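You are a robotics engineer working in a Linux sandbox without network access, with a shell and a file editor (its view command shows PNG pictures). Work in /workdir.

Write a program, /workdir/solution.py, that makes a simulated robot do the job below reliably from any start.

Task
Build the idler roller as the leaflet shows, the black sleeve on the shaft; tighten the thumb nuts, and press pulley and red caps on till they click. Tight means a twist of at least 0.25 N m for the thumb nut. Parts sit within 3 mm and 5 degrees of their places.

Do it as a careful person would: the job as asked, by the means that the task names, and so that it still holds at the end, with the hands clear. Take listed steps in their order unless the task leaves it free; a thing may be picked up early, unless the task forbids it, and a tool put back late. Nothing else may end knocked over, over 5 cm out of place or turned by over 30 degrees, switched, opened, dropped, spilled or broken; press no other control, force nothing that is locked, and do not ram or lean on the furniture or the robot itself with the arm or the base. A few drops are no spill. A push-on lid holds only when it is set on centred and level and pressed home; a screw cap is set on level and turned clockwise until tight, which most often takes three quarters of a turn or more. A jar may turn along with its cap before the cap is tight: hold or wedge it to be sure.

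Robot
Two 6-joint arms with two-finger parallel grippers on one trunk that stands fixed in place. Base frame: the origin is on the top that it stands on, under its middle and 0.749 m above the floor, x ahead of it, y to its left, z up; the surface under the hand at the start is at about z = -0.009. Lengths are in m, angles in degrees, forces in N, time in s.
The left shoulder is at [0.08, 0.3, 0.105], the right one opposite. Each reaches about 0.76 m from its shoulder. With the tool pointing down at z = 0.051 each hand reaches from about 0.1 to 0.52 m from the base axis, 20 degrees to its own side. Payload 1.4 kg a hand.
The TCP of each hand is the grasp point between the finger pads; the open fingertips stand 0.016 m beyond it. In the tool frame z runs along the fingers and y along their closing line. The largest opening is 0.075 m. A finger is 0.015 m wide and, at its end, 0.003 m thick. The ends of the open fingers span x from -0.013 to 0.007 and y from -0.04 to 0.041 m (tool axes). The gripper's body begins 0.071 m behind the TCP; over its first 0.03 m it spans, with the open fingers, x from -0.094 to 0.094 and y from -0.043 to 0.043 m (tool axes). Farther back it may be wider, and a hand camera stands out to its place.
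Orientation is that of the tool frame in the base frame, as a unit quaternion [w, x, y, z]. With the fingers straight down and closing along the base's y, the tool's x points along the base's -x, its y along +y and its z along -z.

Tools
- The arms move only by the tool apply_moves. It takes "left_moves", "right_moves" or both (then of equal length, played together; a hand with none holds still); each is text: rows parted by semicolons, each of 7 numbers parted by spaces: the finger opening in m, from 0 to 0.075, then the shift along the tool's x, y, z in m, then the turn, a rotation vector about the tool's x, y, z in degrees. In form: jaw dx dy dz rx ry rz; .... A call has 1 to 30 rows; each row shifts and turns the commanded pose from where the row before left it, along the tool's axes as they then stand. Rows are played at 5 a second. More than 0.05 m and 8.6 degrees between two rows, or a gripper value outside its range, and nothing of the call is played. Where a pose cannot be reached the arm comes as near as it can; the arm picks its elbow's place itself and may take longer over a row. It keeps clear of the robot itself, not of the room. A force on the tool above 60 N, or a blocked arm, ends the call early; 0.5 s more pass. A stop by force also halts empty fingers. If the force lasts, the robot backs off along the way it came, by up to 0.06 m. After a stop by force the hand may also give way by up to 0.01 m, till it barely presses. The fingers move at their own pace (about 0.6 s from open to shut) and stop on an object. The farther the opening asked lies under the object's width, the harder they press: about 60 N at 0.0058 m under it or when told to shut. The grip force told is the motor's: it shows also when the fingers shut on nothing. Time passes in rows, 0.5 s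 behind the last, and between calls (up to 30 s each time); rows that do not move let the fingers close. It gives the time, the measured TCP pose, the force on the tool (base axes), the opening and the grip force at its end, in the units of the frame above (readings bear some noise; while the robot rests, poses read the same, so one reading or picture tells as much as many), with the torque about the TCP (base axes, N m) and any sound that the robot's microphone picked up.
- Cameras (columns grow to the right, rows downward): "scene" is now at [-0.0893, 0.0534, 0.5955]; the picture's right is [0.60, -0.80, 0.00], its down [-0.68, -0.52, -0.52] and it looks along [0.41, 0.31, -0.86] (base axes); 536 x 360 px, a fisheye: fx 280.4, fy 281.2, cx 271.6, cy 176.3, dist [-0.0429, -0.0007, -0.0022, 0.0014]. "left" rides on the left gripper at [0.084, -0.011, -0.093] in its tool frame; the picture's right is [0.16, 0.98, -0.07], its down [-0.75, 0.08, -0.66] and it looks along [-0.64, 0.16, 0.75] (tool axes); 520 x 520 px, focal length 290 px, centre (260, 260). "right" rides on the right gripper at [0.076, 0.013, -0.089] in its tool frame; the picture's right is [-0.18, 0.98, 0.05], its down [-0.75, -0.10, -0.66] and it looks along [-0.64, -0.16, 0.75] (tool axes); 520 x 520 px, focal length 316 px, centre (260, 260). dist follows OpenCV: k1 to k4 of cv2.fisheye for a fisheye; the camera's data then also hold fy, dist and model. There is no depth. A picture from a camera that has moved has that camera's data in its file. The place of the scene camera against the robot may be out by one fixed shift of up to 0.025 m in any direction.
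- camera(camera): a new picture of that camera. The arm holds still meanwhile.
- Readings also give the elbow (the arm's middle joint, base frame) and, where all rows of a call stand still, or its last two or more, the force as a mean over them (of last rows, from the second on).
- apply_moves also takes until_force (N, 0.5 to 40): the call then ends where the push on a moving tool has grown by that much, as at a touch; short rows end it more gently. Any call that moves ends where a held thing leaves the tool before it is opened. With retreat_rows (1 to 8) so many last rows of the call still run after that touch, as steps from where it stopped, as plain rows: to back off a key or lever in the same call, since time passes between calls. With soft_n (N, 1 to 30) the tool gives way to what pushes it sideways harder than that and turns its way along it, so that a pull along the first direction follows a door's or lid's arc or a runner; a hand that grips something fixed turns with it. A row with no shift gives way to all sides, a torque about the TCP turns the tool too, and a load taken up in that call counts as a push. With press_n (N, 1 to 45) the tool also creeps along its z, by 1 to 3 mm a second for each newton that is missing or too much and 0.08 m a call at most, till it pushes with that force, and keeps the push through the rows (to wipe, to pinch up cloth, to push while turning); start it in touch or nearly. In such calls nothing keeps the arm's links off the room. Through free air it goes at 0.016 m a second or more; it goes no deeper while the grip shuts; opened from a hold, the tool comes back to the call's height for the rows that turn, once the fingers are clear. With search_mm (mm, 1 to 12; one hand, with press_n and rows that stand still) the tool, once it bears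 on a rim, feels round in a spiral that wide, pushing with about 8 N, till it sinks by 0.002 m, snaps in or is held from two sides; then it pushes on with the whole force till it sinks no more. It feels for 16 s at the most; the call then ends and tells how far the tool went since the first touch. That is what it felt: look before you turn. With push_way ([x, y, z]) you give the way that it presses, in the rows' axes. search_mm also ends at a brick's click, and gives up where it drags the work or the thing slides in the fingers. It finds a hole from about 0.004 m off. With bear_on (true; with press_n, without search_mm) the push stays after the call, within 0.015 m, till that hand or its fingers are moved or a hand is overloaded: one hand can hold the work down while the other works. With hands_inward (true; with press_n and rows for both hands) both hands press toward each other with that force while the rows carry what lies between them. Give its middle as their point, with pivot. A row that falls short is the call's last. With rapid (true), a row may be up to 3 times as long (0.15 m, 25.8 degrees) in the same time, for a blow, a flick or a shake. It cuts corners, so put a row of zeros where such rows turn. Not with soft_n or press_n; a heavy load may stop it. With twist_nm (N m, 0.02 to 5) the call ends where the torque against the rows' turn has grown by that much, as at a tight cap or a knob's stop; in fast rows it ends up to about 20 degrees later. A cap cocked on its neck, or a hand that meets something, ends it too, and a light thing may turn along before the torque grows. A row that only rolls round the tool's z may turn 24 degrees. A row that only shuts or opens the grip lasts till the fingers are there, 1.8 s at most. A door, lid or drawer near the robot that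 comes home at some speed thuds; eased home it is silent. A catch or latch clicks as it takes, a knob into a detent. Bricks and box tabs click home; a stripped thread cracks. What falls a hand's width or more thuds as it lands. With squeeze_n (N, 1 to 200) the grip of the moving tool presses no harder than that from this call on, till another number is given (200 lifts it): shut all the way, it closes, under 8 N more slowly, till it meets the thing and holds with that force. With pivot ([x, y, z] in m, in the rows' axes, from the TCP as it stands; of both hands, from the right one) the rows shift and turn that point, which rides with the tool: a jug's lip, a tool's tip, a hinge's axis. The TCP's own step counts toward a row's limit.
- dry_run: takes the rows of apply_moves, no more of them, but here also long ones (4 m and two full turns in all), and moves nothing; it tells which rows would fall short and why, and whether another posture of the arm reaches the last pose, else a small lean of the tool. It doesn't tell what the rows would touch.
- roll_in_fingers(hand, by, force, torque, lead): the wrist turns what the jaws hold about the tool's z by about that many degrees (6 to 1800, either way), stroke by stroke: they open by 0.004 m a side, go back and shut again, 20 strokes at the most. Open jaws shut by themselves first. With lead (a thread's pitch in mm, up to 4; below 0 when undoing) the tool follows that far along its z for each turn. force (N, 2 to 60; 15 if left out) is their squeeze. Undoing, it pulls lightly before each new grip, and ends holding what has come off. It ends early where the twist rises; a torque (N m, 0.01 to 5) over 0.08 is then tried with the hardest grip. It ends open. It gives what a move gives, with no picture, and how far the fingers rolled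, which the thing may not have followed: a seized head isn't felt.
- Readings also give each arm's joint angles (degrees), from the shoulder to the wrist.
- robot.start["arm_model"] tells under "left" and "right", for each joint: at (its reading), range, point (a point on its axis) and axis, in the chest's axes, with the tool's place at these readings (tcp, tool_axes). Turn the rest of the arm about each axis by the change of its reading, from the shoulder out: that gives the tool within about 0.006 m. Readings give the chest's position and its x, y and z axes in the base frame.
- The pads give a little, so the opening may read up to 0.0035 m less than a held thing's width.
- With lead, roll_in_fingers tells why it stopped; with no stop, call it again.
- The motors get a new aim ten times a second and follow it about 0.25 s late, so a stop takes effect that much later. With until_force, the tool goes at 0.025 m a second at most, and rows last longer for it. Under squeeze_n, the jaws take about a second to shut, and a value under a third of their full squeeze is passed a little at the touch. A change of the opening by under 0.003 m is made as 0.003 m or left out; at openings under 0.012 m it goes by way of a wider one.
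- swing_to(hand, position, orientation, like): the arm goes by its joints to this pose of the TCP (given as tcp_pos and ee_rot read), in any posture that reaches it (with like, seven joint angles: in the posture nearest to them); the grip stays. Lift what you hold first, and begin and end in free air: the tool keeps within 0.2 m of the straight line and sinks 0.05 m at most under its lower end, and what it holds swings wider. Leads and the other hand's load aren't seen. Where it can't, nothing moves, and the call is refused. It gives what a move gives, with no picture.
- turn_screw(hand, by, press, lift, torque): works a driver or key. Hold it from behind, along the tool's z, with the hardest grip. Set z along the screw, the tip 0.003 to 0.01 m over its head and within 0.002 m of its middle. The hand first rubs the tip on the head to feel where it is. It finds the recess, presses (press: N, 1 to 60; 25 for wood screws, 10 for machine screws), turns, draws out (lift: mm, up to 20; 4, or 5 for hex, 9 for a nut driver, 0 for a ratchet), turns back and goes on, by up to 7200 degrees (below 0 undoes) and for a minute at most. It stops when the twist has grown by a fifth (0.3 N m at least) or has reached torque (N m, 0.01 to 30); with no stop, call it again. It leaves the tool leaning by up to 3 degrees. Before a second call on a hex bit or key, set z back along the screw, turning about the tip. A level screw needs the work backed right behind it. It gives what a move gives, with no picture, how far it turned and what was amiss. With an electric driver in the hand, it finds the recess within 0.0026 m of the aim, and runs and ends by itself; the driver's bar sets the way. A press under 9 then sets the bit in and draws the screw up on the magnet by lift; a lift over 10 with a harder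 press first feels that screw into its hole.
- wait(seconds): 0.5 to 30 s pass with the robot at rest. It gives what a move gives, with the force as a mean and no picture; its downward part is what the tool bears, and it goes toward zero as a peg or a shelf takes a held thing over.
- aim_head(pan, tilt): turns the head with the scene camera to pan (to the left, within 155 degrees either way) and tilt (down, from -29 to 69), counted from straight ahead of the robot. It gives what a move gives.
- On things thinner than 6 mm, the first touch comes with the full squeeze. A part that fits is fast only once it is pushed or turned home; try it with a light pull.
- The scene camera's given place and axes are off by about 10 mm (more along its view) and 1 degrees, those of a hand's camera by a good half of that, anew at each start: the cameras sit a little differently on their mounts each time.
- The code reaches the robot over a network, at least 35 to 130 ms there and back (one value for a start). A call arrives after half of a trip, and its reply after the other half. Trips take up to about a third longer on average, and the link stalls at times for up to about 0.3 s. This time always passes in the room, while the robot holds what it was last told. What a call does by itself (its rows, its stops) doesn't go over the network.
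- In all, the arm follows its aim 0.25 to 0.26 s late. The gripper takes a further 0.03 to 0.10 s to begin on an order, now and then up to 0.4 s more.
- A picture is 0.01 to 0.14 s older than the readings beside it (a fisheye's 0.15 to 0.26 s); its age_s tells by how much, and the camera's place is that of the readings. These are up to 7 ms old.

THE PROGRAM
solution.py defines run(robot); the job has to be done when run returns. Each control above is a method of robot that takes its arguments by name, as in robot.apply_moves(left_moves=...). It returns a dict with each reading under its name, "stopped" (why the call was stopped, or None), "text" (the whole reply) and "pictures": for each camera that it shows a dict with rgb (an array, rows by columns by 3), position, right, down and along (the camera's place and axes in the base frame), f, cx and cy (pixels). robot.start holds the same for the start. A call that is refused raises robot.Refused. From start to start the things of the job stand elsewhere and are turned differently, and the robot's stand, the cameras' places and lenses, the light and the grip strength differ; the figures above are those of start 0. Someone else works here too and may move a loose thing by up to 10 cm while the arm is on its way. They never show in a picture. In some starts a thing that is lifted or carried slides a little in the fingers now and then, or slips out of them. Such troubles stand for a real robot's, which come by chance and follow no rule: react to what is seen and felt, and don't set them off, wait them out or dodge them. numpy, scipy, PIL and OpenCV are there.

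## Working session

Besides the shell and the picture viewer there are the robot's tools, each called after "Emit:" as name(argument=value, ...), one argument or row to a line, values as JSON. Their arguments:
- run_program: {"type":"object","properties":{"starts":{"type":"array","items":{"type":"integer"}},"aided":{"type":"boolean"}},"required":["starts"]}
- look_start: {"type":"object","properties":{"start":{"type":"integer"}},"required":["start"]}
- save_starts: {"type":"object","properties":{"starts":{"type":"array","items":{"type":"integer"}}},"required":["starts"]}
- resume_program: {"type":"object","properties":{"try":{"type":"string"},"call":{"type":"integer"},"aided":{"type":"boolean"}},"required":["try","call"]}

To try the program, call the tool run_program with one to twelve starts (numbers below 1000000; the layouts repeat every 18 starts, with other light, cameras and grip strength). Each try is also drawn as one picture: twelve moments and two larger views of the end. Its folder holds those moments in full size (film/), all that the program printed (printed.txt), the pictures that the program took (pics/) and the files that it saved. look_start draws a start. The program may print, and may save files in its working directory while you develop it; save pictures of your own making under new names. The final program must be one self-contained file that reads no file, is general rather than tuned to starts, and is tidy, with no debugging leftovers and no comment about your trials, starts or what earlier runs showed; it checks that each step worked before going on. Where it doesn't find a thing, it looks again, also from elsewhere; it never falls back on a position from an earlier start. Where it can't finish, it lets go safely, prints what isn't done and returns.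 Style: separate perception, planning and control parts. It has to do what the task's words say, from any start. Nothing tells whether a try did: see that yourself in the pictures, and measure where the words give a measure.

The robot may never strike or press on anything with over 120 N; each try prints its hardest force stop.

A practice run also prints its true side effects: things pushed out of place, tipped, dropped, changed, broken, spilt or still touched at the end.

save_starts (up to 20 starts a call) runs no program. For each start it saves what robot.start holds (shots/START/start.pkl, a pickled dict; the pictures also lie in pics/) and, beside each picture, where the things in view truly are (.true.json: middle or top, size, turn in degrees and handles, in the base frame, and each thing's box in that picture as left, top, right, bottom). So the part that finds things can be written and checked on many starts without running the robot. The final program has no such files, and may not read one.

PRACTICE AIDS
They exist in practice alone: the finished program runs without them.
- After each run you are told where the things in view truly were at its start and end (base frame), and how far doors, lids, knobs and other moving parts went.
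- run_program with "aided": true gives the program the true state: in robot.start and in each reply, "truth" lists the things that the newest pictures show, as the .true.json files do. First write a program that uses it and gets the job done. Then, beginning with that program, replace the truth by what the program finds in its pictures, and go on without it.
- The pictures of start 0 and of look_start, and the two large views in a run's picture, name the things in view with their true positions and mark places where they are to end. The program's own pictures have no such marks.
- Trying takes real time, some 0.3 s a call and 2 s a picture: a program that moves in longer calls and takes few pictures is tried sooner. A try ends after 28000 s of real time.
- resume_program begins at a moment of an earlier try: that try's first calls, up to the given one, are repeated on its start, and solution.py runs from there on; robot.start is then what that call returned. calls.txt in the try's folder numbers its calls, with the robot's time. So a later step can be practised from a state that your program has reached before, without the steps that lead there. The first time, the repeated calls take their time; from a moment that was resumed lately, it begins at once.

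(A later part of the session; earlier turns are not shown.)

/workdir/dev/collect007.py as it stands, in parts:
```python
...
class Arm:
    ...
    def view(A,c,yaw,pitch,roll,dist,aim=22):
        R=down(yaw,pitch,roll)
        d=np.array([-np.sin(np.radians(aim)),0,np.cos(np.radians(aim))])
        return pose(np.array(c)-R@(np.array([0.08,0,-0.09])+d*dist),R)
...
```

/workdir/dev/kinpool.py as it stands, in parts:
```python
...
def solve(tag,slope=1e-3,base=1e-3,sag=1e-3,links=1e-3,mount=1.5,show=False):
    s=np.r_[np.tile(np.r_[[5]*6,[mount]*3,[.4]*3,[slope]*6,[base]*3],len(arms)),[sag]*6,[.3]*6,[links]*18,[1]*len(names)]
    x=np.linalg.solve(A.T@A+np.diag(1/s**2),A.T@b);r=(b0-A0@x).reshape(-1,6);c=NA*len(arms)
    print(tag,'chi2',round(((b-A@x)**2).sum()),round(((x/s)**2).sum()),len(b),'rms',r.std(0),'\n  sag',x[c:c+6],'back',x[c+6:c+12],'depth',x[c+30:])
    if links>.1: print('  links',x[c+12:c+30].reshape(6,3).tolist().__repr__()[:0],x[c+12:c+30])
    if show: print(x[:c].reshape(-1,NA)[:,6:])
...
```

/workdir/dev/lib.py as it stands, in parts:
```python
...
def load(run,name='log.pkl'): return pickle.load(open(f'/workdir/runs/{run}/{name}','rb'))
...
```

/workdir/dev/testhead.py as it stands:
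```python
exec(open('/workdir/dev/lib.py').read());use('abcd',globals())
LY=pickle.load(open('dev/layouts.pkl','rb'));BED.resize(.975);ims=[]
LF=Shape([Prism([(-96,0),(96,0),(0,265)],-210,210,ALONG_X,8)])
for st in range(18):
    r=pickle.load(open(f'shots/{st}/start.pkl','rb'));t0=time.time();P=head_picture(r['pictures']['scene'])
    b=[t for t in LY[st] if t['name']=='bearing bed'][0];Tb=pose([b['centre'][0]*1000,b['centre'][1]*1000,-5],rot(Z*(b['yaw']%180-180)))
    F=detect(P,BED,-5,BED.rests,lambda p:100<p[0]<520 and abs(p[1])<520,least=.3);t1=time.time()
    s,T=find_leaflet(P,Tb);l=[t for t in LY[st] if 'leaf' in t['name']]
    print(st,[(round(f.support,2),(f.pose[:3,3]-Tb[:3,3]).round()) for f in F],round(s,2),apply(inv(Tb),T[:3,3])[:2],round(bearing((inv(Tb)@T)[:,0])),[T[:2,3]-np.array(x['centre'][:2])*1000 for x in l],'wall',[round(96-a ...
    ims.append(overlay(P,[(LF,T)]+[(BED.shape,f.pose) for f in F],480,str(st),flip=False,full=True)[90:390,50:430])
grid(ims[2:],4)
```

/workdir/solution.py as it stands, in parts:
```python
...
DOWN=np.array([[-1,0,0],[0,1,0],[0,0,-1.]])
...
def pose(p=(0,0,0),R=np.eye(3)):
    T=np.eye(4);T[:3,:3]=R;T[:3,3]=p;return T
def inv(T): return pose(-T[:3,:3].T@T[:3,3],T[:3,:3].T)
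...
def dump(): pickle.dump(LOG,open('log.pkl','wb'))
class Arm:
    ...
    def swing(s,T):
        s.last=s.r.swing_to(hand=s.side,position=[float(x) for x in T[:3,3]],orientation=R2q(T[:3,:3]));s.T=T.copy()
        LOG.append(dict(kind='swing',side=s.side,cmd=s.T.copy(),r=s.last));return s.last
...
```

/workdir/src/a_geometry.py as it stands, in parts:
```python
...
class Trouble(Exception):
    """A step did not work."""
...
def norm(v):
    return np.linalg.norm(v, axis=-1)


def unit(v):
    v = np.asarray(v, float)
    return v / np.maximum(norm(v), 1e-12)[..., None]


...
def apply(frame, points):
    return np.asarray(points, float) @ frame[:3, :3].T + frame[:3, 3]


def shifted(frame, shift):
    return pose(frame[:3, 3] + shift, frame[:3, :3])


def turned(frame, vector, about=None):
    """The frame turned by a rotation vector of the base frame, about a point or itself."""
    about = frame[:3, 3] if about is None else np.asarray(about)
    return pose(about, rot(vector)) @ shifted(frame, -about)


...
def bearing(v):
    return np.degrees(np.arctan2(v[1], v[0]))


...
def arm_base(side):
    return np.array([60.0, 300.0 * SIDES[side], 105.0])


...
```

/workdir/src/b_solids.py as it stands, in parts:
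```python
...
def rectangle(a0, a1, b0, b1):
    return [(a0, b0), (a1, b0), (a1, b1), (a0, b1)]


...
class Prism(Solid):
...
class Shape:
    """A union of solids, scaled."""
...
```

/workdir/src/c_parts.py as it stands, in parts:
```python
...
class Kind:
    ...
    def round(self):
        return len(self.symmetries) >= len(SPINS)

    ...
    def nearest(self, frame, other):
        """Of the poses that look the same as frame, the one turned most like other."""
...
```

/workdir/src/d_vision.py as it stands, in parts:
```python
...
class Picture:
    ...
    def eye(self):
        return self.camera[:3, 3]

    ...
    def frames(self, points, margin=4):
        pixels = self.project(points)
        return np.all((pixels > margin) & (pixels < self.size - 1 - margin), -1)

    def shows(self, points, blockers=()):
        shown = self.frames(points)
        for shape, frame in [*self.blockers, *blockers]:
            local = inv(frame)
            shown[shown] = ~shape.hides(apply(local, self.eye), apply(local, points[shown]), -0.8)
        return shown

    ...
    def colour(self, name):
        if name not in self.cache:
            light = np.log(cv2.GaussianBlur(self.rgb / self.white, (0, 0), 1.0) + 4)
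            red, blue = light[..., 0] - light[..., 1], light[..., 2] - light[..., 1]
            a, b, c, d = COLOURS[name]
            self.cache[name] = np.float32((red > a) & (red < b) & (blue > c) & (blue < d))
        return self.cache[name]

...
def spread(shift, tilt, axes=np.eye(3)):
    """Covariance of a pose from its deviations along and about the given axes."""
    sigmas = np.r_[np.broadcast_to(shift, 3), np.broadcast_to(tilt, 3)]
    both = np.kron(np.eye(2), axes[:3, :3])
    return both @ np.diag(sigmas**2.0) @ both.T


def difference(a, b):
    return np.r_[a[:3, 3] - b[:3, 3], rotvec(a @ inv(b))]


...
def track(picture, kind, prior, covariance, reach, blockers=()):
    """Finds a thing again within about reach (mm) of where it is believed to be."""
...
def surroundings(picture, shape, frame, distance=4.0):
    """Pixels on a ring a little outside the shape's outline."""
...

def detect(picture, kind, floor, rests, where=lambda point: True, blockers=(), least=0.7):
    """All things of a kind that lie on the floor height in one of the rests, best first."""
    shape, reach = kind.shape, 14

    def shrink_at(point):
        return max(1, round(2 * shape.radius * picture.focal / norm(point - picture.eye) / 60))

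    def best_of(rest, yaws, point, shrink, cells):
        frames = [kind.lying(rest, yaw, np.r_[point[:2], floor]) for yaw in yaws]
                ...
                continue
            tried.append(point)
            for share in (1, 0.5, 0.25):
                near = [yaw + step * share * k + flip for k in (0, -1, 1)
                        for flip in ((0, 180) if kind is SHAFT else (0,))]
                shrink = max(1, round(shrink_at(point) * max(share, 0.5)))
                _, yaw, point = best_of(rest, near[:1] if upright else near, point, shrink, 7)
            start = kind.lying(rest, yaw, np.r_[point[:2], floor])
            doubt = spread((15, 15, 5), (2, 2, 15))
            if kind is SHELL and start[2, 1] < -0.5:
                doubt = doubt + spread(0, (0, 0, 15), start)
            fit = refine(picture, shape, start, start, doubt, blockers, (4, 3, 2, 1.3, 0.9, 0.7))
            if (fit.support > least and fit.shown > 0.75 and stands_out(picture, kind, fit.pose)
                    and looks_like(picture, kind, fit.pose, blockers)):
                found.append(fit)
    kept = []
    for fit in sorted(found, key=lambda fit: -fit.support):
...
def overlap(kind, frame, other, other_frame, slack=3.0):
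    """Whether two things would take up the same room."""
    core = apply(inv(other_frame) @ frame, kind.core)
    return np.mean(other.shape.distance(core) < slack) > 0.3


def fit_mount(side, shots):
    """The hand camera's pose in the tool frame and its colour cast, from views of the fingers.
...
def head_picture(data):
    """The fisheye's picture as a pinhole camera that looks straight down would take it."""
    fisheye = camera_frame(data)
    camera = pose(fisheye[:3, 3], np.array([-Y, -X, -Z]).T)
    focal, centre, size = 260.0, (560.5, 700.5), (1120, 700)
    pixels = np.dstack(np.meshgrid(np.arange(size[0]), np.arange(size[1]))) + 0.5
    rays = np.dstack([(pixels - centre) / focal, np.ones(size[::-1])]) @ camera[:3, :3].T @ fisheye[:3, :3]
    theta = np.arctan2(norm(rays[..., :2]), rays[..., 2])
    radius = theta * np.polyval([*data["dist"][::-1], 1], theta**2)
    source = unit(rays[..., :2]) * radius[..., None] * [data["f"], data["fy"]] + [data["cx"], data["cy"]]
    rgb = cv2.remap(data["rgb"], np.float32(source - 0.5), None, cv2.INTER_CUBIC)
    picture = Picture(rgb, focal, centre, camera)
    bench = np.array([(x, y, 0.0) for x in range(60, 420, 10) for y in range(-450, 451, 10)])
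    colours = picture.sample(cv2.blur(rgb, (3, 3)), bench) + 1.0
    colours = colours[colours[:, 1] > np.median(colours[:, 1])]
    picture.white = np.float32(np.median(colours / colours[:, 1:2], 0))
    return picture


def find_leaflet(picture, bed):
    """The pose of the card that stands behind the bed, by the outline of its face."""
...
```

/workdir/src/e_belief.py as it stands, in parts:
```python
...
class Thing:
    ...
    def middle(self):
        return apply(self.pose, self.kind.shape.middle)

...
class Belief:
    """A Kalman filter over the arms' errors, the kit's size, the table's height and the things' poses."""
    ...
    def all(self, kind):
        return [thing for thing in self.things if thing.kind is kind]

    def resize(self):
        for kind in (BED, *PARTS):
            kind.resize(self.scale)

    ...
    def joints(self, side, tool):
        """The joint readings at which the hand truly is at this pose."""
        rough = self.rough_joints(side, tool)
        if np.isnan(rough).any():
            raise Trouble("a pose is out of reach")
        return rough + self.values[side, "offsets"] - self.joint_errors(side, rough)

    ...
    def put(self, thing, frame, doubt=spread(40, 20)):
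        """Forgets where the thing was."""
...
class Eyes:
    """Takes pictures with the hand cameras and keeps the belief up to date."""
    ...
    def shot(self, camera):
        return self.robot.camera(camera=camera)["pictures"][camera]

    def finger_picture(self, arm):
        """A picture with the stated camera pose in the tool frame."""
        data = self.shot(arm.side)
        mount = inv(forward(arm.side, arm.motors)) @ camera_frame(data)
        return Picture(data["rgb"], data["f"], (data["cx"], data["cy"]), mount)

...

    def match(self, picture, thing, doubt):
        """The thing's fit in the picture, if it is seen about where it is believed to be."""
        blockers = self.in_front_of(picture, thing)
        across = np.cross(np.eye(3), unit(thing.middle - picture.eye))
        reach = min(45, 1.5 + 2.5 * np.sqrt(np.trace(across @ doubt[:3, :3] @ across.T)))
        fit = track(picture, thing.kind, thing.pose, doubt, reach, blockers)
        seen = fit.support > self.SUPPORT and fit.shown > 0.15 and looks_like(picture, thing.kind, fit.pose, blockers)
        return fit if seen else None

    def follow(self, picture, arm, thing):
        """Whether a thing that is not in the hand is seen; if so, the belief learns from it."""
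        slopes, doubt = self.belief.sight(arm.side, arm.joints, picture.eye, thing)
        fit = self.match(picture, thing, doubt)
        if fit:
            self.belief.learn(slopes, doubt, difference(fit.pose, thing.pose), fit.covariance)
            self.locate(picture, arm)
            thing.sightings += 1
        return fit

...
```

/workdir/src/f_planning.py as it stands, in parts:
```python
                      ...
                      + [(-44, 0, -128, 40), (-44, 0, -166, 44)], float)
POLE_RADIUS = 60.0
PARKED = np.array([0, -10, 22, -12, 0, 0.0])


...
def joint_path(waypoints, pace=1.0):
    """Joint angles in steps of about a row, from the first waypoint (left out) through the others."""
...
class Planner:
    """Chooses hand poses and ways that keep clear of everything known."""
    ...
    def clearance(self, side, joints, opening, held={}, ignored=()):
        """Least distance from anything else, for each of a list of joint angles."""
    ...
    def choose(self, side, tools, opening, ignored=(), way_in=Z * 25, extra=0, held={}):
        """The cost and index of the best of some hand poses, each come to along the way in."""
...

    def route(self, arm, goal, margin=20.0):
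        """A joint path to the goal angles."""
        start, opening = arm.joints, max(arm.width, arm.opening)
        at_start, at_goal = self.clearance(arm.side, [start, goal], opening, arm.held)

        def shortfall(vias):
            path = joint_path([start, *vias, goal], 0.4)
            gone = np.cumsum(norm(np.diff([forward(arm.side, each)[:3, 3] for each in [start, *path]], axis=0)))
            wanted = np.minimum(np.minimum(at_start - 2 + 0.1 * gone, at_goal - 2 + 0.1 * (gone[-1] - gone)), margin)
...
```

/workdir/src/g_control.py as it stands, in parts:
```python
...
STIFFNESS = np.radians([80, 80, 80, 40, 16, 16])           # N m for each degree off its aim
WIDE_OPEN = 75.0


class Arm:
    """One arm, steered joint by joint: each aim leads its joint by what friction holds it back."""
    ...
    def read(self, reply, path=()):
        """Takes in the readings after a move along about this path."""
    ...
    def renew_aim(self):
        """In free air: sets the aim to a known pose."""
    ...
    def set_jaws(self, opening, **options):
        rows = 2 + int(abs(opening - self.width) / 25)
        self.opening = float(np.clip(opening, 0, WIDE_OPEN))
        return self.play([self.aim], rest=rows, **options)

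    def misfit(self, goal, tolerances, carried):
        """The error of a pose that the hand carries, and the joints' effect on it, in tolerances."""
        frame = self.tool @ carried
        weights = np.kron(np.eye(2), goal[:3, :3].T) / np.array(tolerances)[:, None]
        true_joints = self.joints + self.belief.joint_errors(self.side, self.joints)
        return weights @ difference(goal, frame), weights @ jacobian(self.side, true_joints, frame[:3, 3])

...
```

View /workdir/v/a.png

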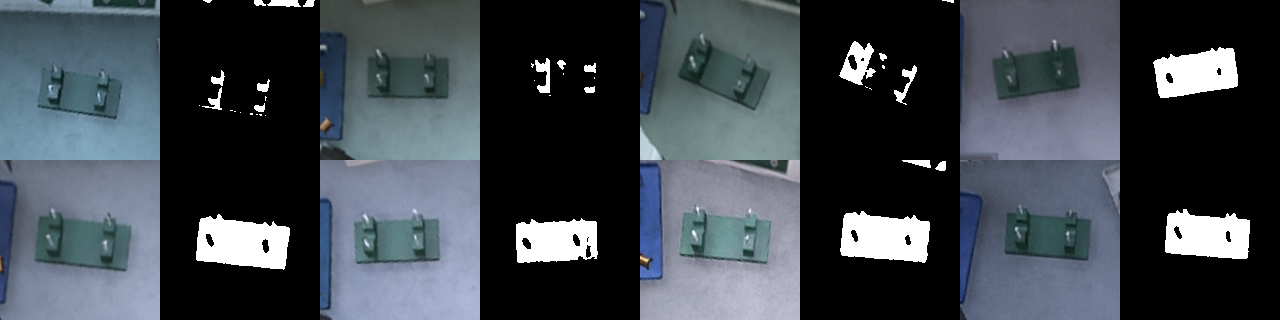

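```bash
cd /workdir; python - <<'E'
p='/workdir/src/d_vision.py';s=open(p).read()
s=s.replace("    picture.white = np.float32(np.median(colours / colours[:, 1:2], 0))\n","    # The bench may be greenish itself, so a little more green than it has must count.\n    picture.white = np.float32(np.median(colours / colours[:, 1:2], 0) * [1.1, 1, 1.02])\n")
s=s.replace("blockers=(), least=0.7):","blockers=(), least=0.62, height_doubt=5):").replace("doubt = spread((15, 15, 5), (2, 2, 15))","doubt = spread((15, 15, height_doubt), (2, 2, 15))")
open(p,'w').write(s)
p='/workdir/src/f_planning.py';s=open(p).read()
s=s.replace('''    def route(self''','''    def view(self, side, mount, point, distance, yaw=0, pitch=15):
        """A hand pose whose camera sees the point in front of the fingers; yaw is from the arm's own."""
        outward = bearing(point - arm_base(side))
        tools, extra = [], []
        for tilt, spin, ahead, share in itertools.product(range(0, 61, 5), range(-100, 101, 20), (22, 30), (1, 0.85, 1.2)):
            seen = mount[:3, 3] + rot(Y * -ahead) @ Z * distance * share
            tools.append(pose(point, rot(Z * outward) @ rot(Y * -tilt) @ rot(Z * spin) @ DOWN) @ pose(-seen))
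            extra.append(((tilt - pitch) / 15)**2 + ((spin - yaw) / 30)**2 + (ahead > 22) + (share != 1))
        low = np.array(tools)[:, 2, 3] < point[2] + 0.25 * distance
        _, index = self.choose(side, tools, WIDE_OPEN, way_in=Z * -20, extra=np.where(low, np.inf, extra))
        return None if index is None else tools[index]

    def parking(self, side):
        """Joint angles at which the arm stands folded and out of the other's way."""
        options = [PARKED + [SIDES[side] * yaw, 0, 0, 0, 0, 0] for yaw in (60, 80, 100, 120, 140, 40, 20, 0)]
        return options[np.argmax(np.minimum(self.clearance(side, options, WIDE_OPEN), 28))]

    def route(self''').replace("POLE_RADIUS = 60.0\n","POLE_RADIUS = 60.0\nWIDE_OPEN = 75.0\n")
open(p,'w').write(s)
p='/workdir/src/g_control.py';s=open(p).read()
s=s.replace("WIDE_OPEN = 75.0\n","")
open(p,'w').write(s)
E
cat > src/h_scene.py <<'E'
# ======================================================================================
# The job: getting to know the bench
# ======================================================================================

BLUE_TRAY, GREY_TRAY = (SHELL, SHAFT, SLEEVE, PULLEY), (CAP, NUT, RED_CAP)
CRADLES = {SHAFT: 4.5, SLEEVE: 7.3}     # how far above its tray's floor a part lies


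class Bench:
    """The two arms with their cameras, and what they have found."""

    def __init__(self, robot):
        self.robot, self.belief = robot, Belief()
        self.arms = {side: Arm(robot, side, self.belief) for side in SIDES}
        self.eyes, self.planner = Eyes(robot, self.belief), Planner(self.belief, self.arms)
        self.bed = Thing(BED, np.eye(4), built=True)

    def other(self, arm):
        return next(each for each in self.arms.values() if each is not arm)

    def park(self, arm):
        goal = self.planner.parking(arm.side)
        if abs(goal - arm.joints).max() > 5:
            arm.renew_aim()
            arm.follow(self.planner.route(arm, goal), rest=0)

    def travel(self, arm, tool, opening=None, alone=True):
        if alone:
            self.park(self.other(arm))
        arm.renew_aim()
        arm.opening = arm.opening if opening is None else opening
        arm.follow(self.planner.route(arm, self.belief.joints(arm.side, tool)))

    def look(self, arm, *things):
        """Takes a picture; returns which of the things, held or not, are seen in it."""
        picture = self.eyes.picture(arm)
        return [thing for thing in things
                if (self.eyes.follow_held if thing in arm.held else self.eyes.follow)(picture, arm, thing)]

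    def prepare(self):
        for arm in self.arms.values():
            self.calibrate_camera(arm)
            arm.follow(joint_path([arm.joints, np.r_[arm.joints[0], PARKED[1:]]]), rest=0)
        self.find_bed()
        for arm in sorted(self.arms.values(), key=lambda arm: norm(arm_base(arm.side) - self.bed.middle)):
            self.calibrate_arm(arm)
        for kinds, way in ((GREY_TRAY, 1), (BLUE_TRAY, -1)):
            self.survey(kinds, apply(self.bed.pose, X * 300 * way))

    def calibrate_camera(self, arm):
        arm.renew_aim()
        shots = []
        for opening in (10, 40, WIDE_OPEN):
            arm.set_jaws(opening)
            shots.append((self.eyes.finger_picture(arm), round(arm.width, 1)))
        self.eyes.mounts[arm.side], self.eyes.whites[arm.side], support = fit_mount(arm.side, shots)
        return support

    def find_bed(self):
        """Finds the bed, and the leaflet that stands behind it, with the head camera."""
        def beds_in(picture):
            return detect(picture, BED, self.belief.table, BED.rests, lambda point: norm(point[:2]) < 620,
                          least=0.4, height_doubt=0.3)

        for pan in (0, 35, -35, 15, -15):
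            self.robot.aim_head(pan=pan, tilt=55)
            beds = beds_in(head_picture(self.eyes.shot("scene")))
            if beds:
                break
        else:
            raise Trouble("the bed is not to be seen")
        frame = beds[0].pose
        frame = pose((*frame[:2, 3], self.belief.table), rot(Z * (bearing(frame[:, 0]) % 180 - 180)))
        self.belief.put(self.bed, frame, spread((25, 25, 40), 3))
        self.belief.lay(self.bed, frame, 0.05, spread(0, 0.02))
        self.robot.aim_head(pan=float(bearing(apply(frame, Y * 250))), tilt=45)
        _, leaflet = find_leaflet(head_picture(self.eyes.shot("scene")), frame)
        self.leaflet = inv(frame) @ leaflet
        self.furnish()

    def furnish(self):
        half, depth, height = LEAFLET_SIZE
        card = Shape([Prism([(-depth, 0), (depth, 0), (0, height)], -half, half, ALONG_X, spacing=50)])
        wall = Shape([Prism(rectangle(0, 20, 0, 90), -150, 150, ALONG_X, spacing=50)], 10)
        frame = self.bed.pose @ self.leaflet
        self.planner.furniture[:2] = [(card, frame, 5), (wall, frame @ pose(Y * depth), 0)]

    def calibrate_arm(self, arm):
        """Looks at the bed from several sides, which shows how the arm's readings are off."""
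        seen = 0
        for distance, yaw, pitch in ((300, 0, 30), (250, 50, 15), (200, 0, 5), (250, -50, 15), (230, 0, 40)):
            tool = self.planner.view(arm.side, self.eyes.mounts[arm.side], self.bed.middle, distance, yaw, pitch)
            if tool is None:
                continue
            self.travel(arm, tool)
            picture = self.eyes.picture(arm)
            if seen:
                seen += bool(self.eyes.follow(picture, arm, self.bed))
                continue
            for fit in detect(picture, BED, self.belief.table, BED.rests,
                              lambda point: norm(point - self.bed.middle) < 160, least=0.45, height_doubt=20)[:1]:
                seen += bool(self.eyes.follow(picture, arm, self.bed, BED.nearest(fit.pose, self.bed.pose)))
        if not seen:
            raise Trouble(f"the {arm.side} camera does not find the bed")
        self.furnish()

    def survey(self, kinds, around):
        """Looks over the bench, outward from a point, till all parts of these kinds are found."""
        spots = np.array([(x, y, self.belief.table) for x in range(40, 760, 25) for y in range(-800, 801, 25)])
        spots = spots[norm(spots - around) < 380]
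        for shape, frame, _ in self.planner.furniture:
            spots = spots[shape.distance(apply(inv(frame), spots + Z * 5)) > 10]
        unseen = np.ones(len(spots))
        for attempt in range(14):
            found = [thing.middle for kind in kinds for thing in self.belief.all(kind)]
            missing = [kind for kind in kinds if len(self.belief.all(kind)) < kind.count]
            if not missing:
                return
            chance = unseen * np.exp(-norm(spots - np.mean([around, *found], 0))**2 / (2 * 100**2))
            near = cdist(spots, spots) < 85
            index = np.argmax(near @ chance)
            unseen[near[index]] *= 0.6
            for arm in sorted(self.arms.values(), key=lambda arm: abs(norm(arm_base(arm.side) - spots[index]) - 300)):
                tool = self.planner.view(arm.side, self.eyes.mounts[arm.side], spots[index], 230, (0, 30, -30)[attempt % 3])
                if tool is not None:
                    self.travel(arm, tool, WIDE_OPEN)
                    picture = self.eyes.picture(arm)
                    self.take_stock(picture, arm, missing)
                    unseen[picture.frames(spots, 40) & picture.shows(spots) & (norm(spots - picture.eye) < 330)] *= 0.1
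                    break

    def take_stock(self, picture, arm, kinds):
        """Corrects the known things in the picture, and adds new ones of these kinds."""
        for thing in self.belief.things:
            if picture.frames(thing.middle) and norm(thing.middle - picture.eye) < 380:
                self.eyes.follow(picture, arm, thing)
        for kind in kinds:
            floor = self.belief.table + TRAY_FLOOR + CRADLES.get(kind, 0)
            blockers = [(shape, frame) for shape, frame, _ in self.planner.furniture[:1]]
            for fit in detect(picture, kind, floor, kind.rests[:kind.usual], lambda point: norm(point - picture.eye) < 380, blockers):
                on_blue = picture.colour("blue")[surroundings(picture, kind.shape, fit.pose)].mean() > 0.7
                if (len(self.belief.all(kind)) < kind.count and (on_blue or kind not in CRADLES)
                        and not any(overlap(kind, fit.pose, other.kind, other.pose, 8) for other in self.belief.things)):
                    thing = Thing(kind, fit.pose)
                    self.belief.put(thing, fit.pose)
                    self.eyes.follow(picture, arm, thing, fit.pose)
                    self.lay(thing, floor)

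    def lay(self, thing, floor):
        """Tells the belief that the thing lies in one of its rests, about at this height."""
        kind, axis = thing.kind, thing.pose[:3, 2]
        doubt = spread(0, 0.3)
        if kind is not CAP and abs(axis[2]) < 0.7:
            resting = turned(thing.pose, swing(axis, unit(axis * [1, 1, 0])))
            doubt = spread(0, (0.3, 0.3, 60), resting)
        else:
            resting = turned(thing.pose, swing(axis, Z * np.sign(axis[2])))
        resting = shifted(resting, Z * (floor - apply(resting, kind.shape.points)[:, 2].min()))
        self.belief.lay(thing, resting, 0.6, doubt)


E
python - <<'E'
p='/workdir/src/e_belief.py';s=open(p).read()
s=s.replace("def match(self, picture, thing, doubt):","def match(self, picture, thing, doubt, start=None):").replace('''        fit = track(picture, thing.kind, thing.pose, doubt, reach, blockers)
''','''        if start is None:
            fit = track(picture, thing.kind, thing.pose, doubt, reach, blockers)
        else:
            fit = refine(picture, thing.kind.shape, start, thing.pose, doubt, blockers)
''').replace("def follow(self, picture, arm, thing):","def follow(self, picture, arm, thing, start=None):").replace("fit = self.match(picture, thing, doubt)\n","fit = self.match(picture, thing, doubt, start)\n")
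open(p,'w').write(s)
E
cat > dev/harness.py <<'E'
# ---- development harness ----
import pickle,time,traceback,base64,zlib,os
np.set_printoptions(precision=2,suppress=True,linewidth=200)
NAMES={'bearing shell':SHELL,'idler shaft':SHAFT,'roller sleeve':SLEEVE,'belt pulley':PULLEY,'bearing cap':CAP,'thumb nut':NUT,'nipple cap':RED_CAP,'bearing bed':BED}
class DV: calls=0;clock=0;truth=[];pics=[];f=None;n=0;bench=None;t0=time.process_time();last=None
def log(*a):
    if DV.f is None: DV.f=open('log.txt','w')
    print('%4d %6.1f'%(DV.calls,DV.clock),*[round(float(x),2) if isinstance(x,(float,np.floating)) else x for x in a],file=DV.f,flush=True)
class Proxy:
    def __init__(s,r): s.r=r;s.start=r.start;s.Refused=r.Refused
    def __getattr__(s,n):
        def f(**k):
            DV.calls+=1
            try: r=getattr(s.r,n)(**k)
            except s.Refused as e: log('REFUSED',n,str(e)[:300]);raise
            DV.clock=r.get('clock',DV.clock)
            if n=='camera': DV.truth=r.get('truth') or [];DV.n+=1
            else: DV.last=r
            x=[l for l in r['text'].split('\n') if l.strip() and not l.startswith(('left_','right_','clock','chest','head pan'))] if n!='camera' else []
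            if x or r.get('stopped'): log('  >>',n,{a:b for a,b in k.items() if 'moves' not in a and a not in('position','orientation')},r.get('stopped'),' | '.join(x)[:600])
            return r
        return f
def truth_of(thing):
    c=[t for t in DV.truth if NAMES.get(t['name']) is thing.kind]
    if c:
        t=min(c,key=lambda t:norm(np.array(t['centre'])*1000-thing.middle))
        if norm(np.array(t['centre'])*1000-thing.middle)<60: return t
def wrap(cls,name,after=None,before=None):
    f=getattr(cls,name)
    def g(*a,**k):
        if before: before(*a,**k)
        r=f(*a,**k)
        if after: after(r,*a,**k)
        return r
    setattr(cls,name,g)
def rec(picture):
    if not hasattr(picture,'rec'):
        picture.rec=dict(n=DV.n,call=DV.calls,focal=picture.focal,centre=picture.centre+.5,white=picture.white,fits=[],truth=DV.truth,jpg=cv2.imencode('.jpg',picture.rgb,[1,96,cv2.IMWRITE_JPEG_SAMPLING_FACTOR,cv2.IMWRITE_JPEG_SAMPLING_FACTOR_444])[1].tobytes() if picture.size[0]!=520 else None);DV.pics.append(picture.rec)
    return picture.rec
def _pic(p,s,arm): rec(p).update(side=arm.side,camera=p.camera,tool=arm.tool,width=arm.width,joints=arm.joints,scale=s.belief.scale,table=s.belief.table,things=[(t.kind.name,t.pose) for t in s.belief.things])
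wrap(Eyes,'picture',_pic)
_refine=refine
def refine(*a,**k):
    DV.fit=_refine(*a,**k);return DV.fit
def _match(r,s,picture,thing,doubt,start=None):
    f=r or DV.fit;d=difference(f.pose,thing.pose)
    rec(picture)['fits'].append(dict(kind=thing.kind.name,prior=inv(picture.camera)@thing.pose,pose=inv(picture.camera)@f.pose,camera=picture.camera,doubt=doubt,ok=bool(r),support=f.support))
    log('    p%d'%DV.n,thing.kind.name,'ok' if r else 'NOT SEEN','s%.2f v%.2f'%(f.support,f.shown),d.round(1),'m%.0f'%(d@np.linalg.solve(doubt,d)))
wrap(Eyes,'match',_match)
def _settle(r,s,goal,tol,carried=np.eye(4),**k): log('   settle',r,DV.calls-DV.c0,(s.misfit(goal,tol,carried)[0]*tol).round(1))
wrap(Arm,'settle',_settle,lambda *a,**k:setattr(DV,'c0',DV.calls))
wrap(Bench,'calibrate_camera',lambda r,s,arm:log('mount',arm.side,r,s.eyes.mounts[arm.side][:3,3],s.eyes.whites[arm.side]))
def state(b):
    B=b.belief;log('scale',B.scale*100,'table',B.table)
    for s in SIDES: log(s,B.values[s,'offsets'],difference(B.values[s,'base'],pose(arm_base(s))),difference(B.values[s,'hand'],np.eye(4)))
    for t in B.things: log('  ',t.kind.name,t.middle.round(1),t.pose[:3,2],t.pose[2,1],t.built,t.sightings)
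class _P(pickle.Pickler):
    def persistent_id(s,o):
        if isinstance(o,Proxy): return 'robot'
        if isinstance(o,Kind): return 'k'+o.name
        if isinstance(o,type) and globals().get(o.__name__) is o and o.__name__!='Rotation': return 'c'+o.__name__
        if isinstance(o,Outline): return 'none'
class _U(pickle.Unpickler):
    def persistent_load(s,i): return DV.robot if i=='robot' else None if i=='none' else globals()[i[1:]] if i[0]=='c' else [k for k in NAMES.values() if k.name==i[1:]][0]
def checkpoint(b,name):
    _P(open('ck%04d.pkl'%DV.calls,'wb')).dump(b);log('== CHECKPOINT',name,'cpu',time.process_time()-DV.t0)
def restore(robot):
    import io
    b=_U(io.BytesIO(zlib.decompress(base64.b64decode(CK)))).load();b.belief.resize();b.furnish();DV.calls=CK_CALL;return b
def run(robot):
    DV.robot=robot=Proxy(robot);b=None
    try:
        b=DV.bench=restore(robot) if 'CK' in globals() else TOP(robot)
        main(b)
    except Exception: log(traceback.format_exc()[-1800:]);print(traceback.format_exc()[-500:])
    if b: state(b)
    log('END cpu',time.process_time()-DV.t0);pickle.dump(DV.pics,open('pics.pkl','wb'))
TOP=globals().get('Job',Bench)
E
cat > build.py <<'E'
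import sys,glob,base64,zlib,re
# usage: build.py [dev suffix files | checkpoint.pkl | code ...]
s=''.join(open(f).read() for f in sorted(glob.glob('/workdir/src/?_*.py')))
for f in sys.argv[1:]:
    if f.endswith('.pkl'): s+='\nCK=%r\nCK_CALL=%d\n'%(base64.b64encode(zlib.compress(open(f,'rb').read())),int(re.findall(r'ck(\d+)',f)[0]))
    else: s+='\n\n'+(open(f).read() if f.endswith('.py') else f+'\n')
s=s.rstrip('\n')+'\n'
compile(s,'solution.py','exec');open('/workdir/solution.py','w').write(s);print(len(s.split('\n')),'lines',len(s),'bytes')
E
cat > dev/x1.py <<'E'
def main(b):
    b.prepare();checkpoint(b,'prepared')
E
python build.py dev/harness.py dev/x1.py; python dev/testhead.py | cut -c1-150
```

```text
1709 lines 81925 bytes
0 [(np.float64(0.58), array([18., -6., -9.]))] 0.59 [-45. 284.] 8 [array([ 16.01, -22.54])] wall [702, 546] 0.8 0.9
1 [(np.float64(0.57), array([-12., -22.,  25.])), (np.float64(0.31), array([ 12., -26.,  -5.]))] 0.53 [137. 218.] -6 [array([  5.32, -12.6 ])] wall [5
2 [(np.float64(0.57), array([ 14.,  -8., -54.]))] 0.47 [-87. 194.] 24 [] wall [507, 632] 0.5 0.9
3 [(np.float64(0.53), array([ 30.,  16., -25.]))] 0.54 [ 25. 308.] -2 [] wall [602, 654] 0.6 0.9
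4 [(np.float64(0.61), array([-42.,  11.,  26.]))] 0.53 [-38. 242.] -10 [] wall [643, 488] 0.6 0.9
5 [(np.float64(0.58), array([  1.,   9., -27.]))] 0.4 [-108.  284.] 10 [array([ 5.84, 10.93])] wall [643, 706] 0.6 0.9
6 [(np.float64(0.53), array([ 20.,  -7., -40.]))] 0.51 [ 39. 284.] 16 [] wall [711, 597] 0.5 0.9
7 [(np.float64(0.64), array([-14.,   6., -30.]))] 0.52 [-45. 278.] 6 [] wall [664, 633] 0.5 0.9
8 [(np.float64(0.67), array([ 20., -21.,   7.]))] 0.45 [ 32. 314.] -2 [] wall [658, 637] 0.7 0.9
9 [(np.float64(0.56), array([ -7.,  18., -17.]))] 0.63 [ 88. 224.] -6 [] wall [683, 339] 0.5 0.9
10 [(np.float64(0.61), array([ 23.,  -9., -30.]))] 0.52 [102. 302.] 12 [] wall [582, 707] 0.5 0.9
11 [(np.float64(0.66), array([ 6., -8., -8.]))] 0.61 [158. 194.] -10 [] wall [579, 631] 0.4 0.9
12 [(np.float64(0.61), array([  1., -27., -15.]))] 0.43 [102. 302.] 16 [array([ -3.02, -11.84])] wall [550, 540] 0.5 0.9
13 [(np.float64(0.52), array([ -0.,  16., -30.]))] 0.5 [-24. 278.] 2 [] wall [649, 576] 0.6 0.9
14 [(np.float64(0.61), array([-2., 14.,  8.]))] 0.55 [ -3. 332.] 2 [] wall [665, 686] 0.6 0.9
15 [(np.float64(0.64), array([-32., -13.,  33.]))] 0.45 [-73. 260.] 18 [] wall [596, 710] 0.6 0.9
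16 [(np.float64(0.62), array([24., 23.,  4.]))] 0.57 [-59. 260.] 10 [] wall [718, 272] 0.7 0.9
17 [(np.float64(0.59), array([ 1., -8., 16.]))] 0.64 [ 39. 278.] -16 [array([ 9.34, -5.  ])] wall [690, 355] 0.5 1.0
```

Emit:
run_program(
  starts=[8,13],
  aided=true,
)

```text
start 8: the program ran to its end; ended at 92 s after 50 calls; force stops 0; side effects: none; picture: runs/010_start8/film.png
truly, at the start (base frame, m): bearing bed middle [0.3, 0.084, 0.025], turned -90.0 degrees; bearing shell middle [0.231, 0.367, 0.007], turned -153.0 degrees; bearing shell middle [0.259, 0.305, 0.007], turned -6.0 degrees; idler shaft middle [0.393, 0.401, 0.015], turned 5.0 degrees; roller sleeve middle [0.322, 0.443, 0.019], turned -175.0 degrees; bearing cap middle [0.39, -0.19, 0.012], turned 44.0 degrees; bearing cap middle [0.377, -0.274, 0.012], turned -126.0 degrees; belt pulley middle [0.329, 0.336, 0.019], turned 5.0 degrees; nipple cap middle [0.352, -0.316, 0.006], turned -104.0 degrees; thumb nut middle [0.328, -0.148, 0.01], turned 164.0 degrees; thumb nut middle [0.296, -0.209, 0.01], turned 166.0 degrees; nipple cap middle [0.378, -0.336, 0.006], turned 92.0 degrees; thumb nut middle [0.281, -0.265, 0.01], turned -167.0 degrees; thumb nut middle [0.264, -0.339, 0.01], turned -18.0 degrees; idler cap tray middle [0.338, -0.268, 0.003], turned -106.0 degrees; idler shaft tray middle [0.311, 0.393, 0.008], turned -85.0 degrees
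truly, at the end (base frame, m): bearing bed middle [0.3, 0.084, 0.025], turned -90.0 degrees; bearing shell middle [0.233, 0.471, 0.007], turned 95.0 degrees; bearing shell middle [0.238, 0.415, 0.007], turned 95.0 degrees; bearing shell middle [0.231, 0.367, 0.007], turned -153.0 degrees; bearing shell middle [0.259, 0.305, 0.007], turned -6.0 degrees; idler shaft middle [0.393, 0.401, 0.015], turned 5.0 degrees; roller sleeve middle [0.322, 0.443, 0.019], turned -175.0 degrees; bearing cap middle [0.377, -0.274, 0.012], turned -126.0 degrees; belt pulley middle [0.329, 0.336, 0.019], turned 5.0 degrees; thumb nut middle [0.281, -0.265, 0.01], turned -167.0 degrees; thumb nut middle [0.264, -0.339, 0.01], turned -18.0 degrees; idler shaft tray middle [0.311, 0.393, 0.008], turned -85.0 degrees; idler roller leaflet middle [0.58, 0.078, 0.129], turned -92.0 degrees
    arm.follow(self.planner.route(arm, self.belief.joints(arm.side, tool)))
    ~~~~~~~~~~^^^^^^^^^^^^^^^^^^^^^^^^^^^^^^^^^^^^^^^^^^^^^^^^^^^^^^^^^^^^^
  File "solution.py", line 1410, in follow
    return self.play(self.aims_along(path), path, rest)
           ~~~~~~~~~^^^^^^^^^^^^^^^^^^^^^^^^^^^^^^^^^^^
  File "solution.py", line 1406, in play
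    raise Trouble(f"the {self.side} arm was stopped: {reply['stopped'] or 'out of reach'}")
<run_path>.Trouble: the right arm was stopped: out of reach

start 13: the program ran to its end; ended at 88 s after 53 calls; force stops 0; side effects: none; picture: runs/010_start13/film.png
truly, at the start (base frame, m): bearing bed middle [0.306, 0.054, 0.023], turned -99.0 degrees; bearing shell middle [0.323, 0.412, 0.005], turned 77.0 degrees; bearing shell middle [0.31, 0.358, 0.005], turned 77.0 degrees; bearing shell middle [0.291, 0.314, 0.005], turned 1.0 degrees; bearing shell middle [0.301, 0.241, 0.005], turned 45.0 degrees; idler shaft middle [0.452, 0.298, 0.012], turned -13.0 degrees; roller sleeve middle [0.397, 0.359, 0.017], turned -13.0 degrees; bearing cap middle [0.329, -0.202, 0.01], turned -83.0 degrees; bearing cap middle [0.348, -0.27, 0.01], turned 31.0 degrees; belt pulley middle [0.372, 0.256, 0.017], turned -13.0 degrees; nipple cap middle [0.324, -0.352, 0.004], turned -51.0 degrees; thumb nut middle [0.232, -0.19, 0.007], turned -7.0 degrees; thumb nut middle [0.23, -0.249, 0.007], turned 32.0 degrees; nipple cap middle [0.363, -0.329, 0.004], turned 64.0 degrees; thumb nut middle [0.223, -0.304, 0.007], turned -37.0 degrees; thumb nut middle [0.231, -0.37, 0.007], turned 8.0 degrees
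truly, at the end (base frame, m): bearing bed middle [0.306, 0.054, 0.023], turned -99.0 degrees; bearing shell middle [0.323, 0.412, 0.005], turned 77.0 degrees; bearing shell middle [0.31, 0.358, 0.005], turned 77.0 degrees; bearing shell middle [0.291, 0.314, 0.005], turned 1.0 degrees; bearing shell middle [0.301, 0.241, 0.005], turned 45.0 degrees; idler shaft middle [0.452, 0.298, 0.012], turned -13.0 degrees; roller sleeve middle [0.397, 0.359, 0.017], turned -13.0 degrees; bearing cap middle [0.329, -0.202, 0.01], turned -83.0 degrees; bearing cap middle [0.348, -0.27, 0.01], turned 31.0 degrees; belt pulley middle [0.372, 0.256, 0.017], turned -13.0 degrees; thumb nut middle [0.232, -0.19, 0.007], turned -7.0 degrees; thumb nut middle [0.23, -0.249, 0.007], turned 32.0 degrees; thumb nut middle [0.223, -0.304, 0.007], turned -37.0 degrees; thumb nut middle [0.231, -0.37, 0.007], turned 8.0 degrees; idler shaft tray middle [0.372, 0.315, 0.006], turned -103.0 degrees; idler cap tray middle [0.296, -0.283, 0.001], turned -95.0 degrees
```

```bash
cd /workdir; cut -c1-330 runs/010_start8/log.txt | grep -v "^  *[~^]\|File\|^    [a-z]"; ls runs/010_start8 runs/010_start8/pics | head -20
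```

```text
   2    2.9   >> apply_moves {} None left joints allow a turn about the tool's z of: [120.0, -120.0]
   4    4.7   >> apply_moves {} None left joints allow a turn about the tool's z of: [120.0, -120.0]
   6    6.5   >> apply_moves {} None left joints allow a turn about the tool's z of: [120.0, -120.0]
   7    6.5 mount left 0.68 [ 69.22 -15.58 -90.37] [0.97 1.   0.97]
   8    9.7   >> apply_moves {} None left joints allow a turn about the tool's z of: [120.0, -130.0]
  10   12.5   >> apply_moves {} None right joints allow a turn about the tool's z of: [120.0, -120.0]
  12   14.3   >> apply_moves {} None right joints allow a turn about the tool's z of: [120.0, -120.0]
  14   16.1   >> apply_moves {} None right joints allow a turn about the tool's z of: [120.0, -120.0]
  15   16.1 mount right 0.65 [ 88.58  16.19 -91.67] [0.96 1.   1.14]
  16   19.1   >> apply_moves {} None right joints allow a turn about the tool's z of: [130.0, -120.0]
  21   27.3   >> apply_moves {} None right joints allow a turn about the tool's z of: [130.0, -120.0]
  22   30.2   >> apply_moves {} None left joints allow a turn about the tool's z of: [120.0, -130.0]
  23   30.2     p9 bed ok s0.79 v0.97 [-29.3  28.7   4.2   1.1   1.5  -1.9] m2
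  24   33.1   >> apply_moves {} None left joints allow a turn about the tool's z of: [160.0, -80.0]
  25   33.1     p10 bed ok s0.77 v1.00 [-2.4 -1.6 -0.5 -0.2  0.3 -0.4] m5
  26   36.1   >> apply_moves {} None left joints allow a turn about the tool's z of: [110.0, -130.0]
  27   36.1     p11 bed ok s0.75 v0.91 [-0.8 -0.7  2.9  0.   0.1  0.2] m5
  28   38.9   >> apply_moves {} None left joints allow a turn about the tool's z of: [70.0, -170.0]
  29   38.9     p12 bed ok s0.77 v0.88 [-1.2 -0.3  0.   0.   0.2 -0. ] m3
  30   41.8   >> apply_moves {} None left joints allow a turn about the tool's z of: [120.0, -130.0]
  31   41.8     p13 bed ok s0.79 v1.00 [ 0.8  0.2  0.5  0.2 -0.1 -0.1] m2
  32   47.2   >> apply_moves {} None left joints allow a turn about the tool's z of: [130.0, -120.0]
  33   53.7   >> apply_moves {} None right joints allow a turn about the tool's z of: [120.0, -120.0]
  34   53.7     p14 bed ok s0.75 v1.00 [ 4.9 25.5  2.9  0.8 -2.6  5.8] m3
  35   57.4   >> apply_moves {} None right joints allow a turn about the tool's z of: [170.0, -70.0]
  36   57.4     p15 bed ok s0.73 v1.00 [ 0.  -1.6  3.8  0.1  0.5  0.2] m7
  37   60.1   >> apply_moves {} None right joints allow a turn about the tool's z of: [120.0, -110.0]
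  38   60.1     p16 bed ok s0.73 v0.93 [-1.1 -1.3  0.8 -0.4 -0.1  0.1] m5
  39   62.6   >> apply_moves {} None right joints allow a turn about the tool's z of: [80.0, -160.0]
  40   62.6     p17 bed ok s0.77 v1.00 [ 1.6 -0.2  0.2 -0.  -0.4  0.1] m3
  41   66.2   >> apply_moves {} None right joints allow a turn about the tool's z of: [130.0, -110.0]
  42   66.2     p18 bed ok s0.78 v0.99 [ 1.   1.   0.4  0.2  0.2 -0. ] m2
  43   69.8   >> apply_moves {} None right joints allow a turn about the tool's z of: [130.0, -110.0]
  44   69.8     p19 bearing cap ok s0.80 v1.00 [ 0.1  0.  -0.1  0.1 -0.2 -0. ] m0
  44   69.8     p19 bearing cap ok s0.78 v0.76 [ 0.4 -0.1 -0.3 -0.3 -0.3 -0.2] m0
  44   69.8     p19 thumb nut ok s0.85 v1.00 [ 12.   -3.  -10.5  -2.6 -22.3 -13.3] m2
  44   69.8     p19 thumb nut ok s0.62 v0.79 [-10.2  -9.1  18.6  -0.3  -5.4  19.1] m1
  44   69.8     p19 thumb nut ok s0.85 v1.00 [  9.6   5.8 -15.2   5.   -7.9  19.7] m1
  44   69.8     p19 thumb nut ok s0.66 v1.00 [ -4.2   4.4  11.6  -2.7   2.  -20.4] m1
  44   69.8     p19 red cap ok s0.95 v1.00 [ 2.7 -1.4 -3.2  0.2 -1.5  7.6] m0
  44   69.8     p19 red cap ok s0.95 v1.00 [ 1.6 -0.7 -2.4 -0.3 -0.  -7.3] m0
  45   74.9   >> apply_moves {} None right joints allow a turn about the tool's z of: [120.0, -130.0]
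  46   78.2   >> apply_moves {} None left joints allow a turn about the tool's z of: [120.0, -130.0]
  47   78.2     p20 shell ok s0.82 v1.00 [ 0.   0.1 -0.2 -0.  -0.4 -0.1] m0
  47   78.2     p20 shell ok s0.78 v1.00 [ 0.   0.1 -0.3  0.  -0.  -0. ] m0
  47   78.2     p20 shell ok s0.70 v1.00 [ 0.4  0.3  0.1 -0.  -0.1  0. ] m0
  47   78.2     p20 sleeve ok s0.78 v0.89 [ -2.8  -1.3   4.1  -1.  -10.2  -1.1] m0
  48   83.1   >> apply_moves {} None left joints allow a turn about the tool's z of: [130.0, -120.0]
  49   90.0   >> apply_moves {} None right joints allow a turn about the tool's z of: [160.0, -80.0]
  50   92.3   >> apply_moves {} None right hand out of reach, approached as far as the arm can: row 8 (row 8: the arm would meet the other arm; short by 0.006 m and 1.0 degrees) | right joints allow a turn about the tool's z of: [0.0, -40.0]
  50   92.3 Traceback (most recent call last):
<run_path>.Trouble: the right arm was stopped: out of reach

  50   92.3 scale 98.31 table -5.22
  50   92.3 left [-0.79  0.83 -0.04 -2.61  0.37  1.38] [ 1.2   2.38 -1.11  0.25 -1.3  -0.  ] [-1.21 -0.5   0.22  0.1  -0.31  0.02]
  50   92.3 right [-1.49  1.62 -0.71  0.85  0.21 -2.95] [-0.76 -2.76  0.97  0.12 -1.27 -0.  ] [-0.41  0.08 -0.89 -0.16  0.5   0.09]
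  50   92.3    bed [309.2  80.2  23.9] [0. 0. 1.] -0.0 True 10
  50   92.3    bearing cap [ 391.4 -196.7   10.8] [ 0. -0.  1.] 0.0 False 1
  50   92.3    bearing cap [ 376.1 -282.    10.8] [0. 0. 1.] -0.0 False 1
  50   92.3    thumb nut [ 283.  -271.5    8.4] [-0.02  0.    1.  ] -0.0 False 1
  50   92.3    thumb nut [ 329.7 -154.     9.3] [-0.  0.  1.] -0.0 False 1
  50   92.3    thumb nut [ 298.3 -213.2    8.8] [-0.01  0.    1.  ] -0.01 False 1
  50   92.3    thumb nut [ 259.4 -343.9    9.3] [0. 0. 1.] -0.0 False 1
  50   92.3    red cap [ 375.7 -345.     4.7] [ 0. -0.  1.] 0.0 False 1
  50   92.3    red cap [ 350.1 -323.5    4.8] [0. 0. 1.] -0.0 False 1
  50   92.3    shell [250.7 472.7   6.1] [-0.06  1.   -0.  ] -0.98 False 1
  50   92.3    shell [254.  415.    5.9] [-0.06  1.   -0.  ] -0.97 False 1
  50   92.3    shell [272.2 304.6   6.1] [ 0.99 -0.12  0.  ] 1.0 False 1
  50   92.3    sleeve [340.6 442.4  17.8] [ 0.06 -1.    0.  ] 0.99 False 1
  50   92.3 END cpu 7.83
runs/010_start8:
calls.txt
film
film.png
log.txt
pics
pics.pkl
printed.txt
solution.py

runs/010_start8/pics:
000_left.json
000_left.png
000_right.json
000_right.png
000_scene.json
000_scene.png
003_left.json
003_left.png
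005_left.json
```

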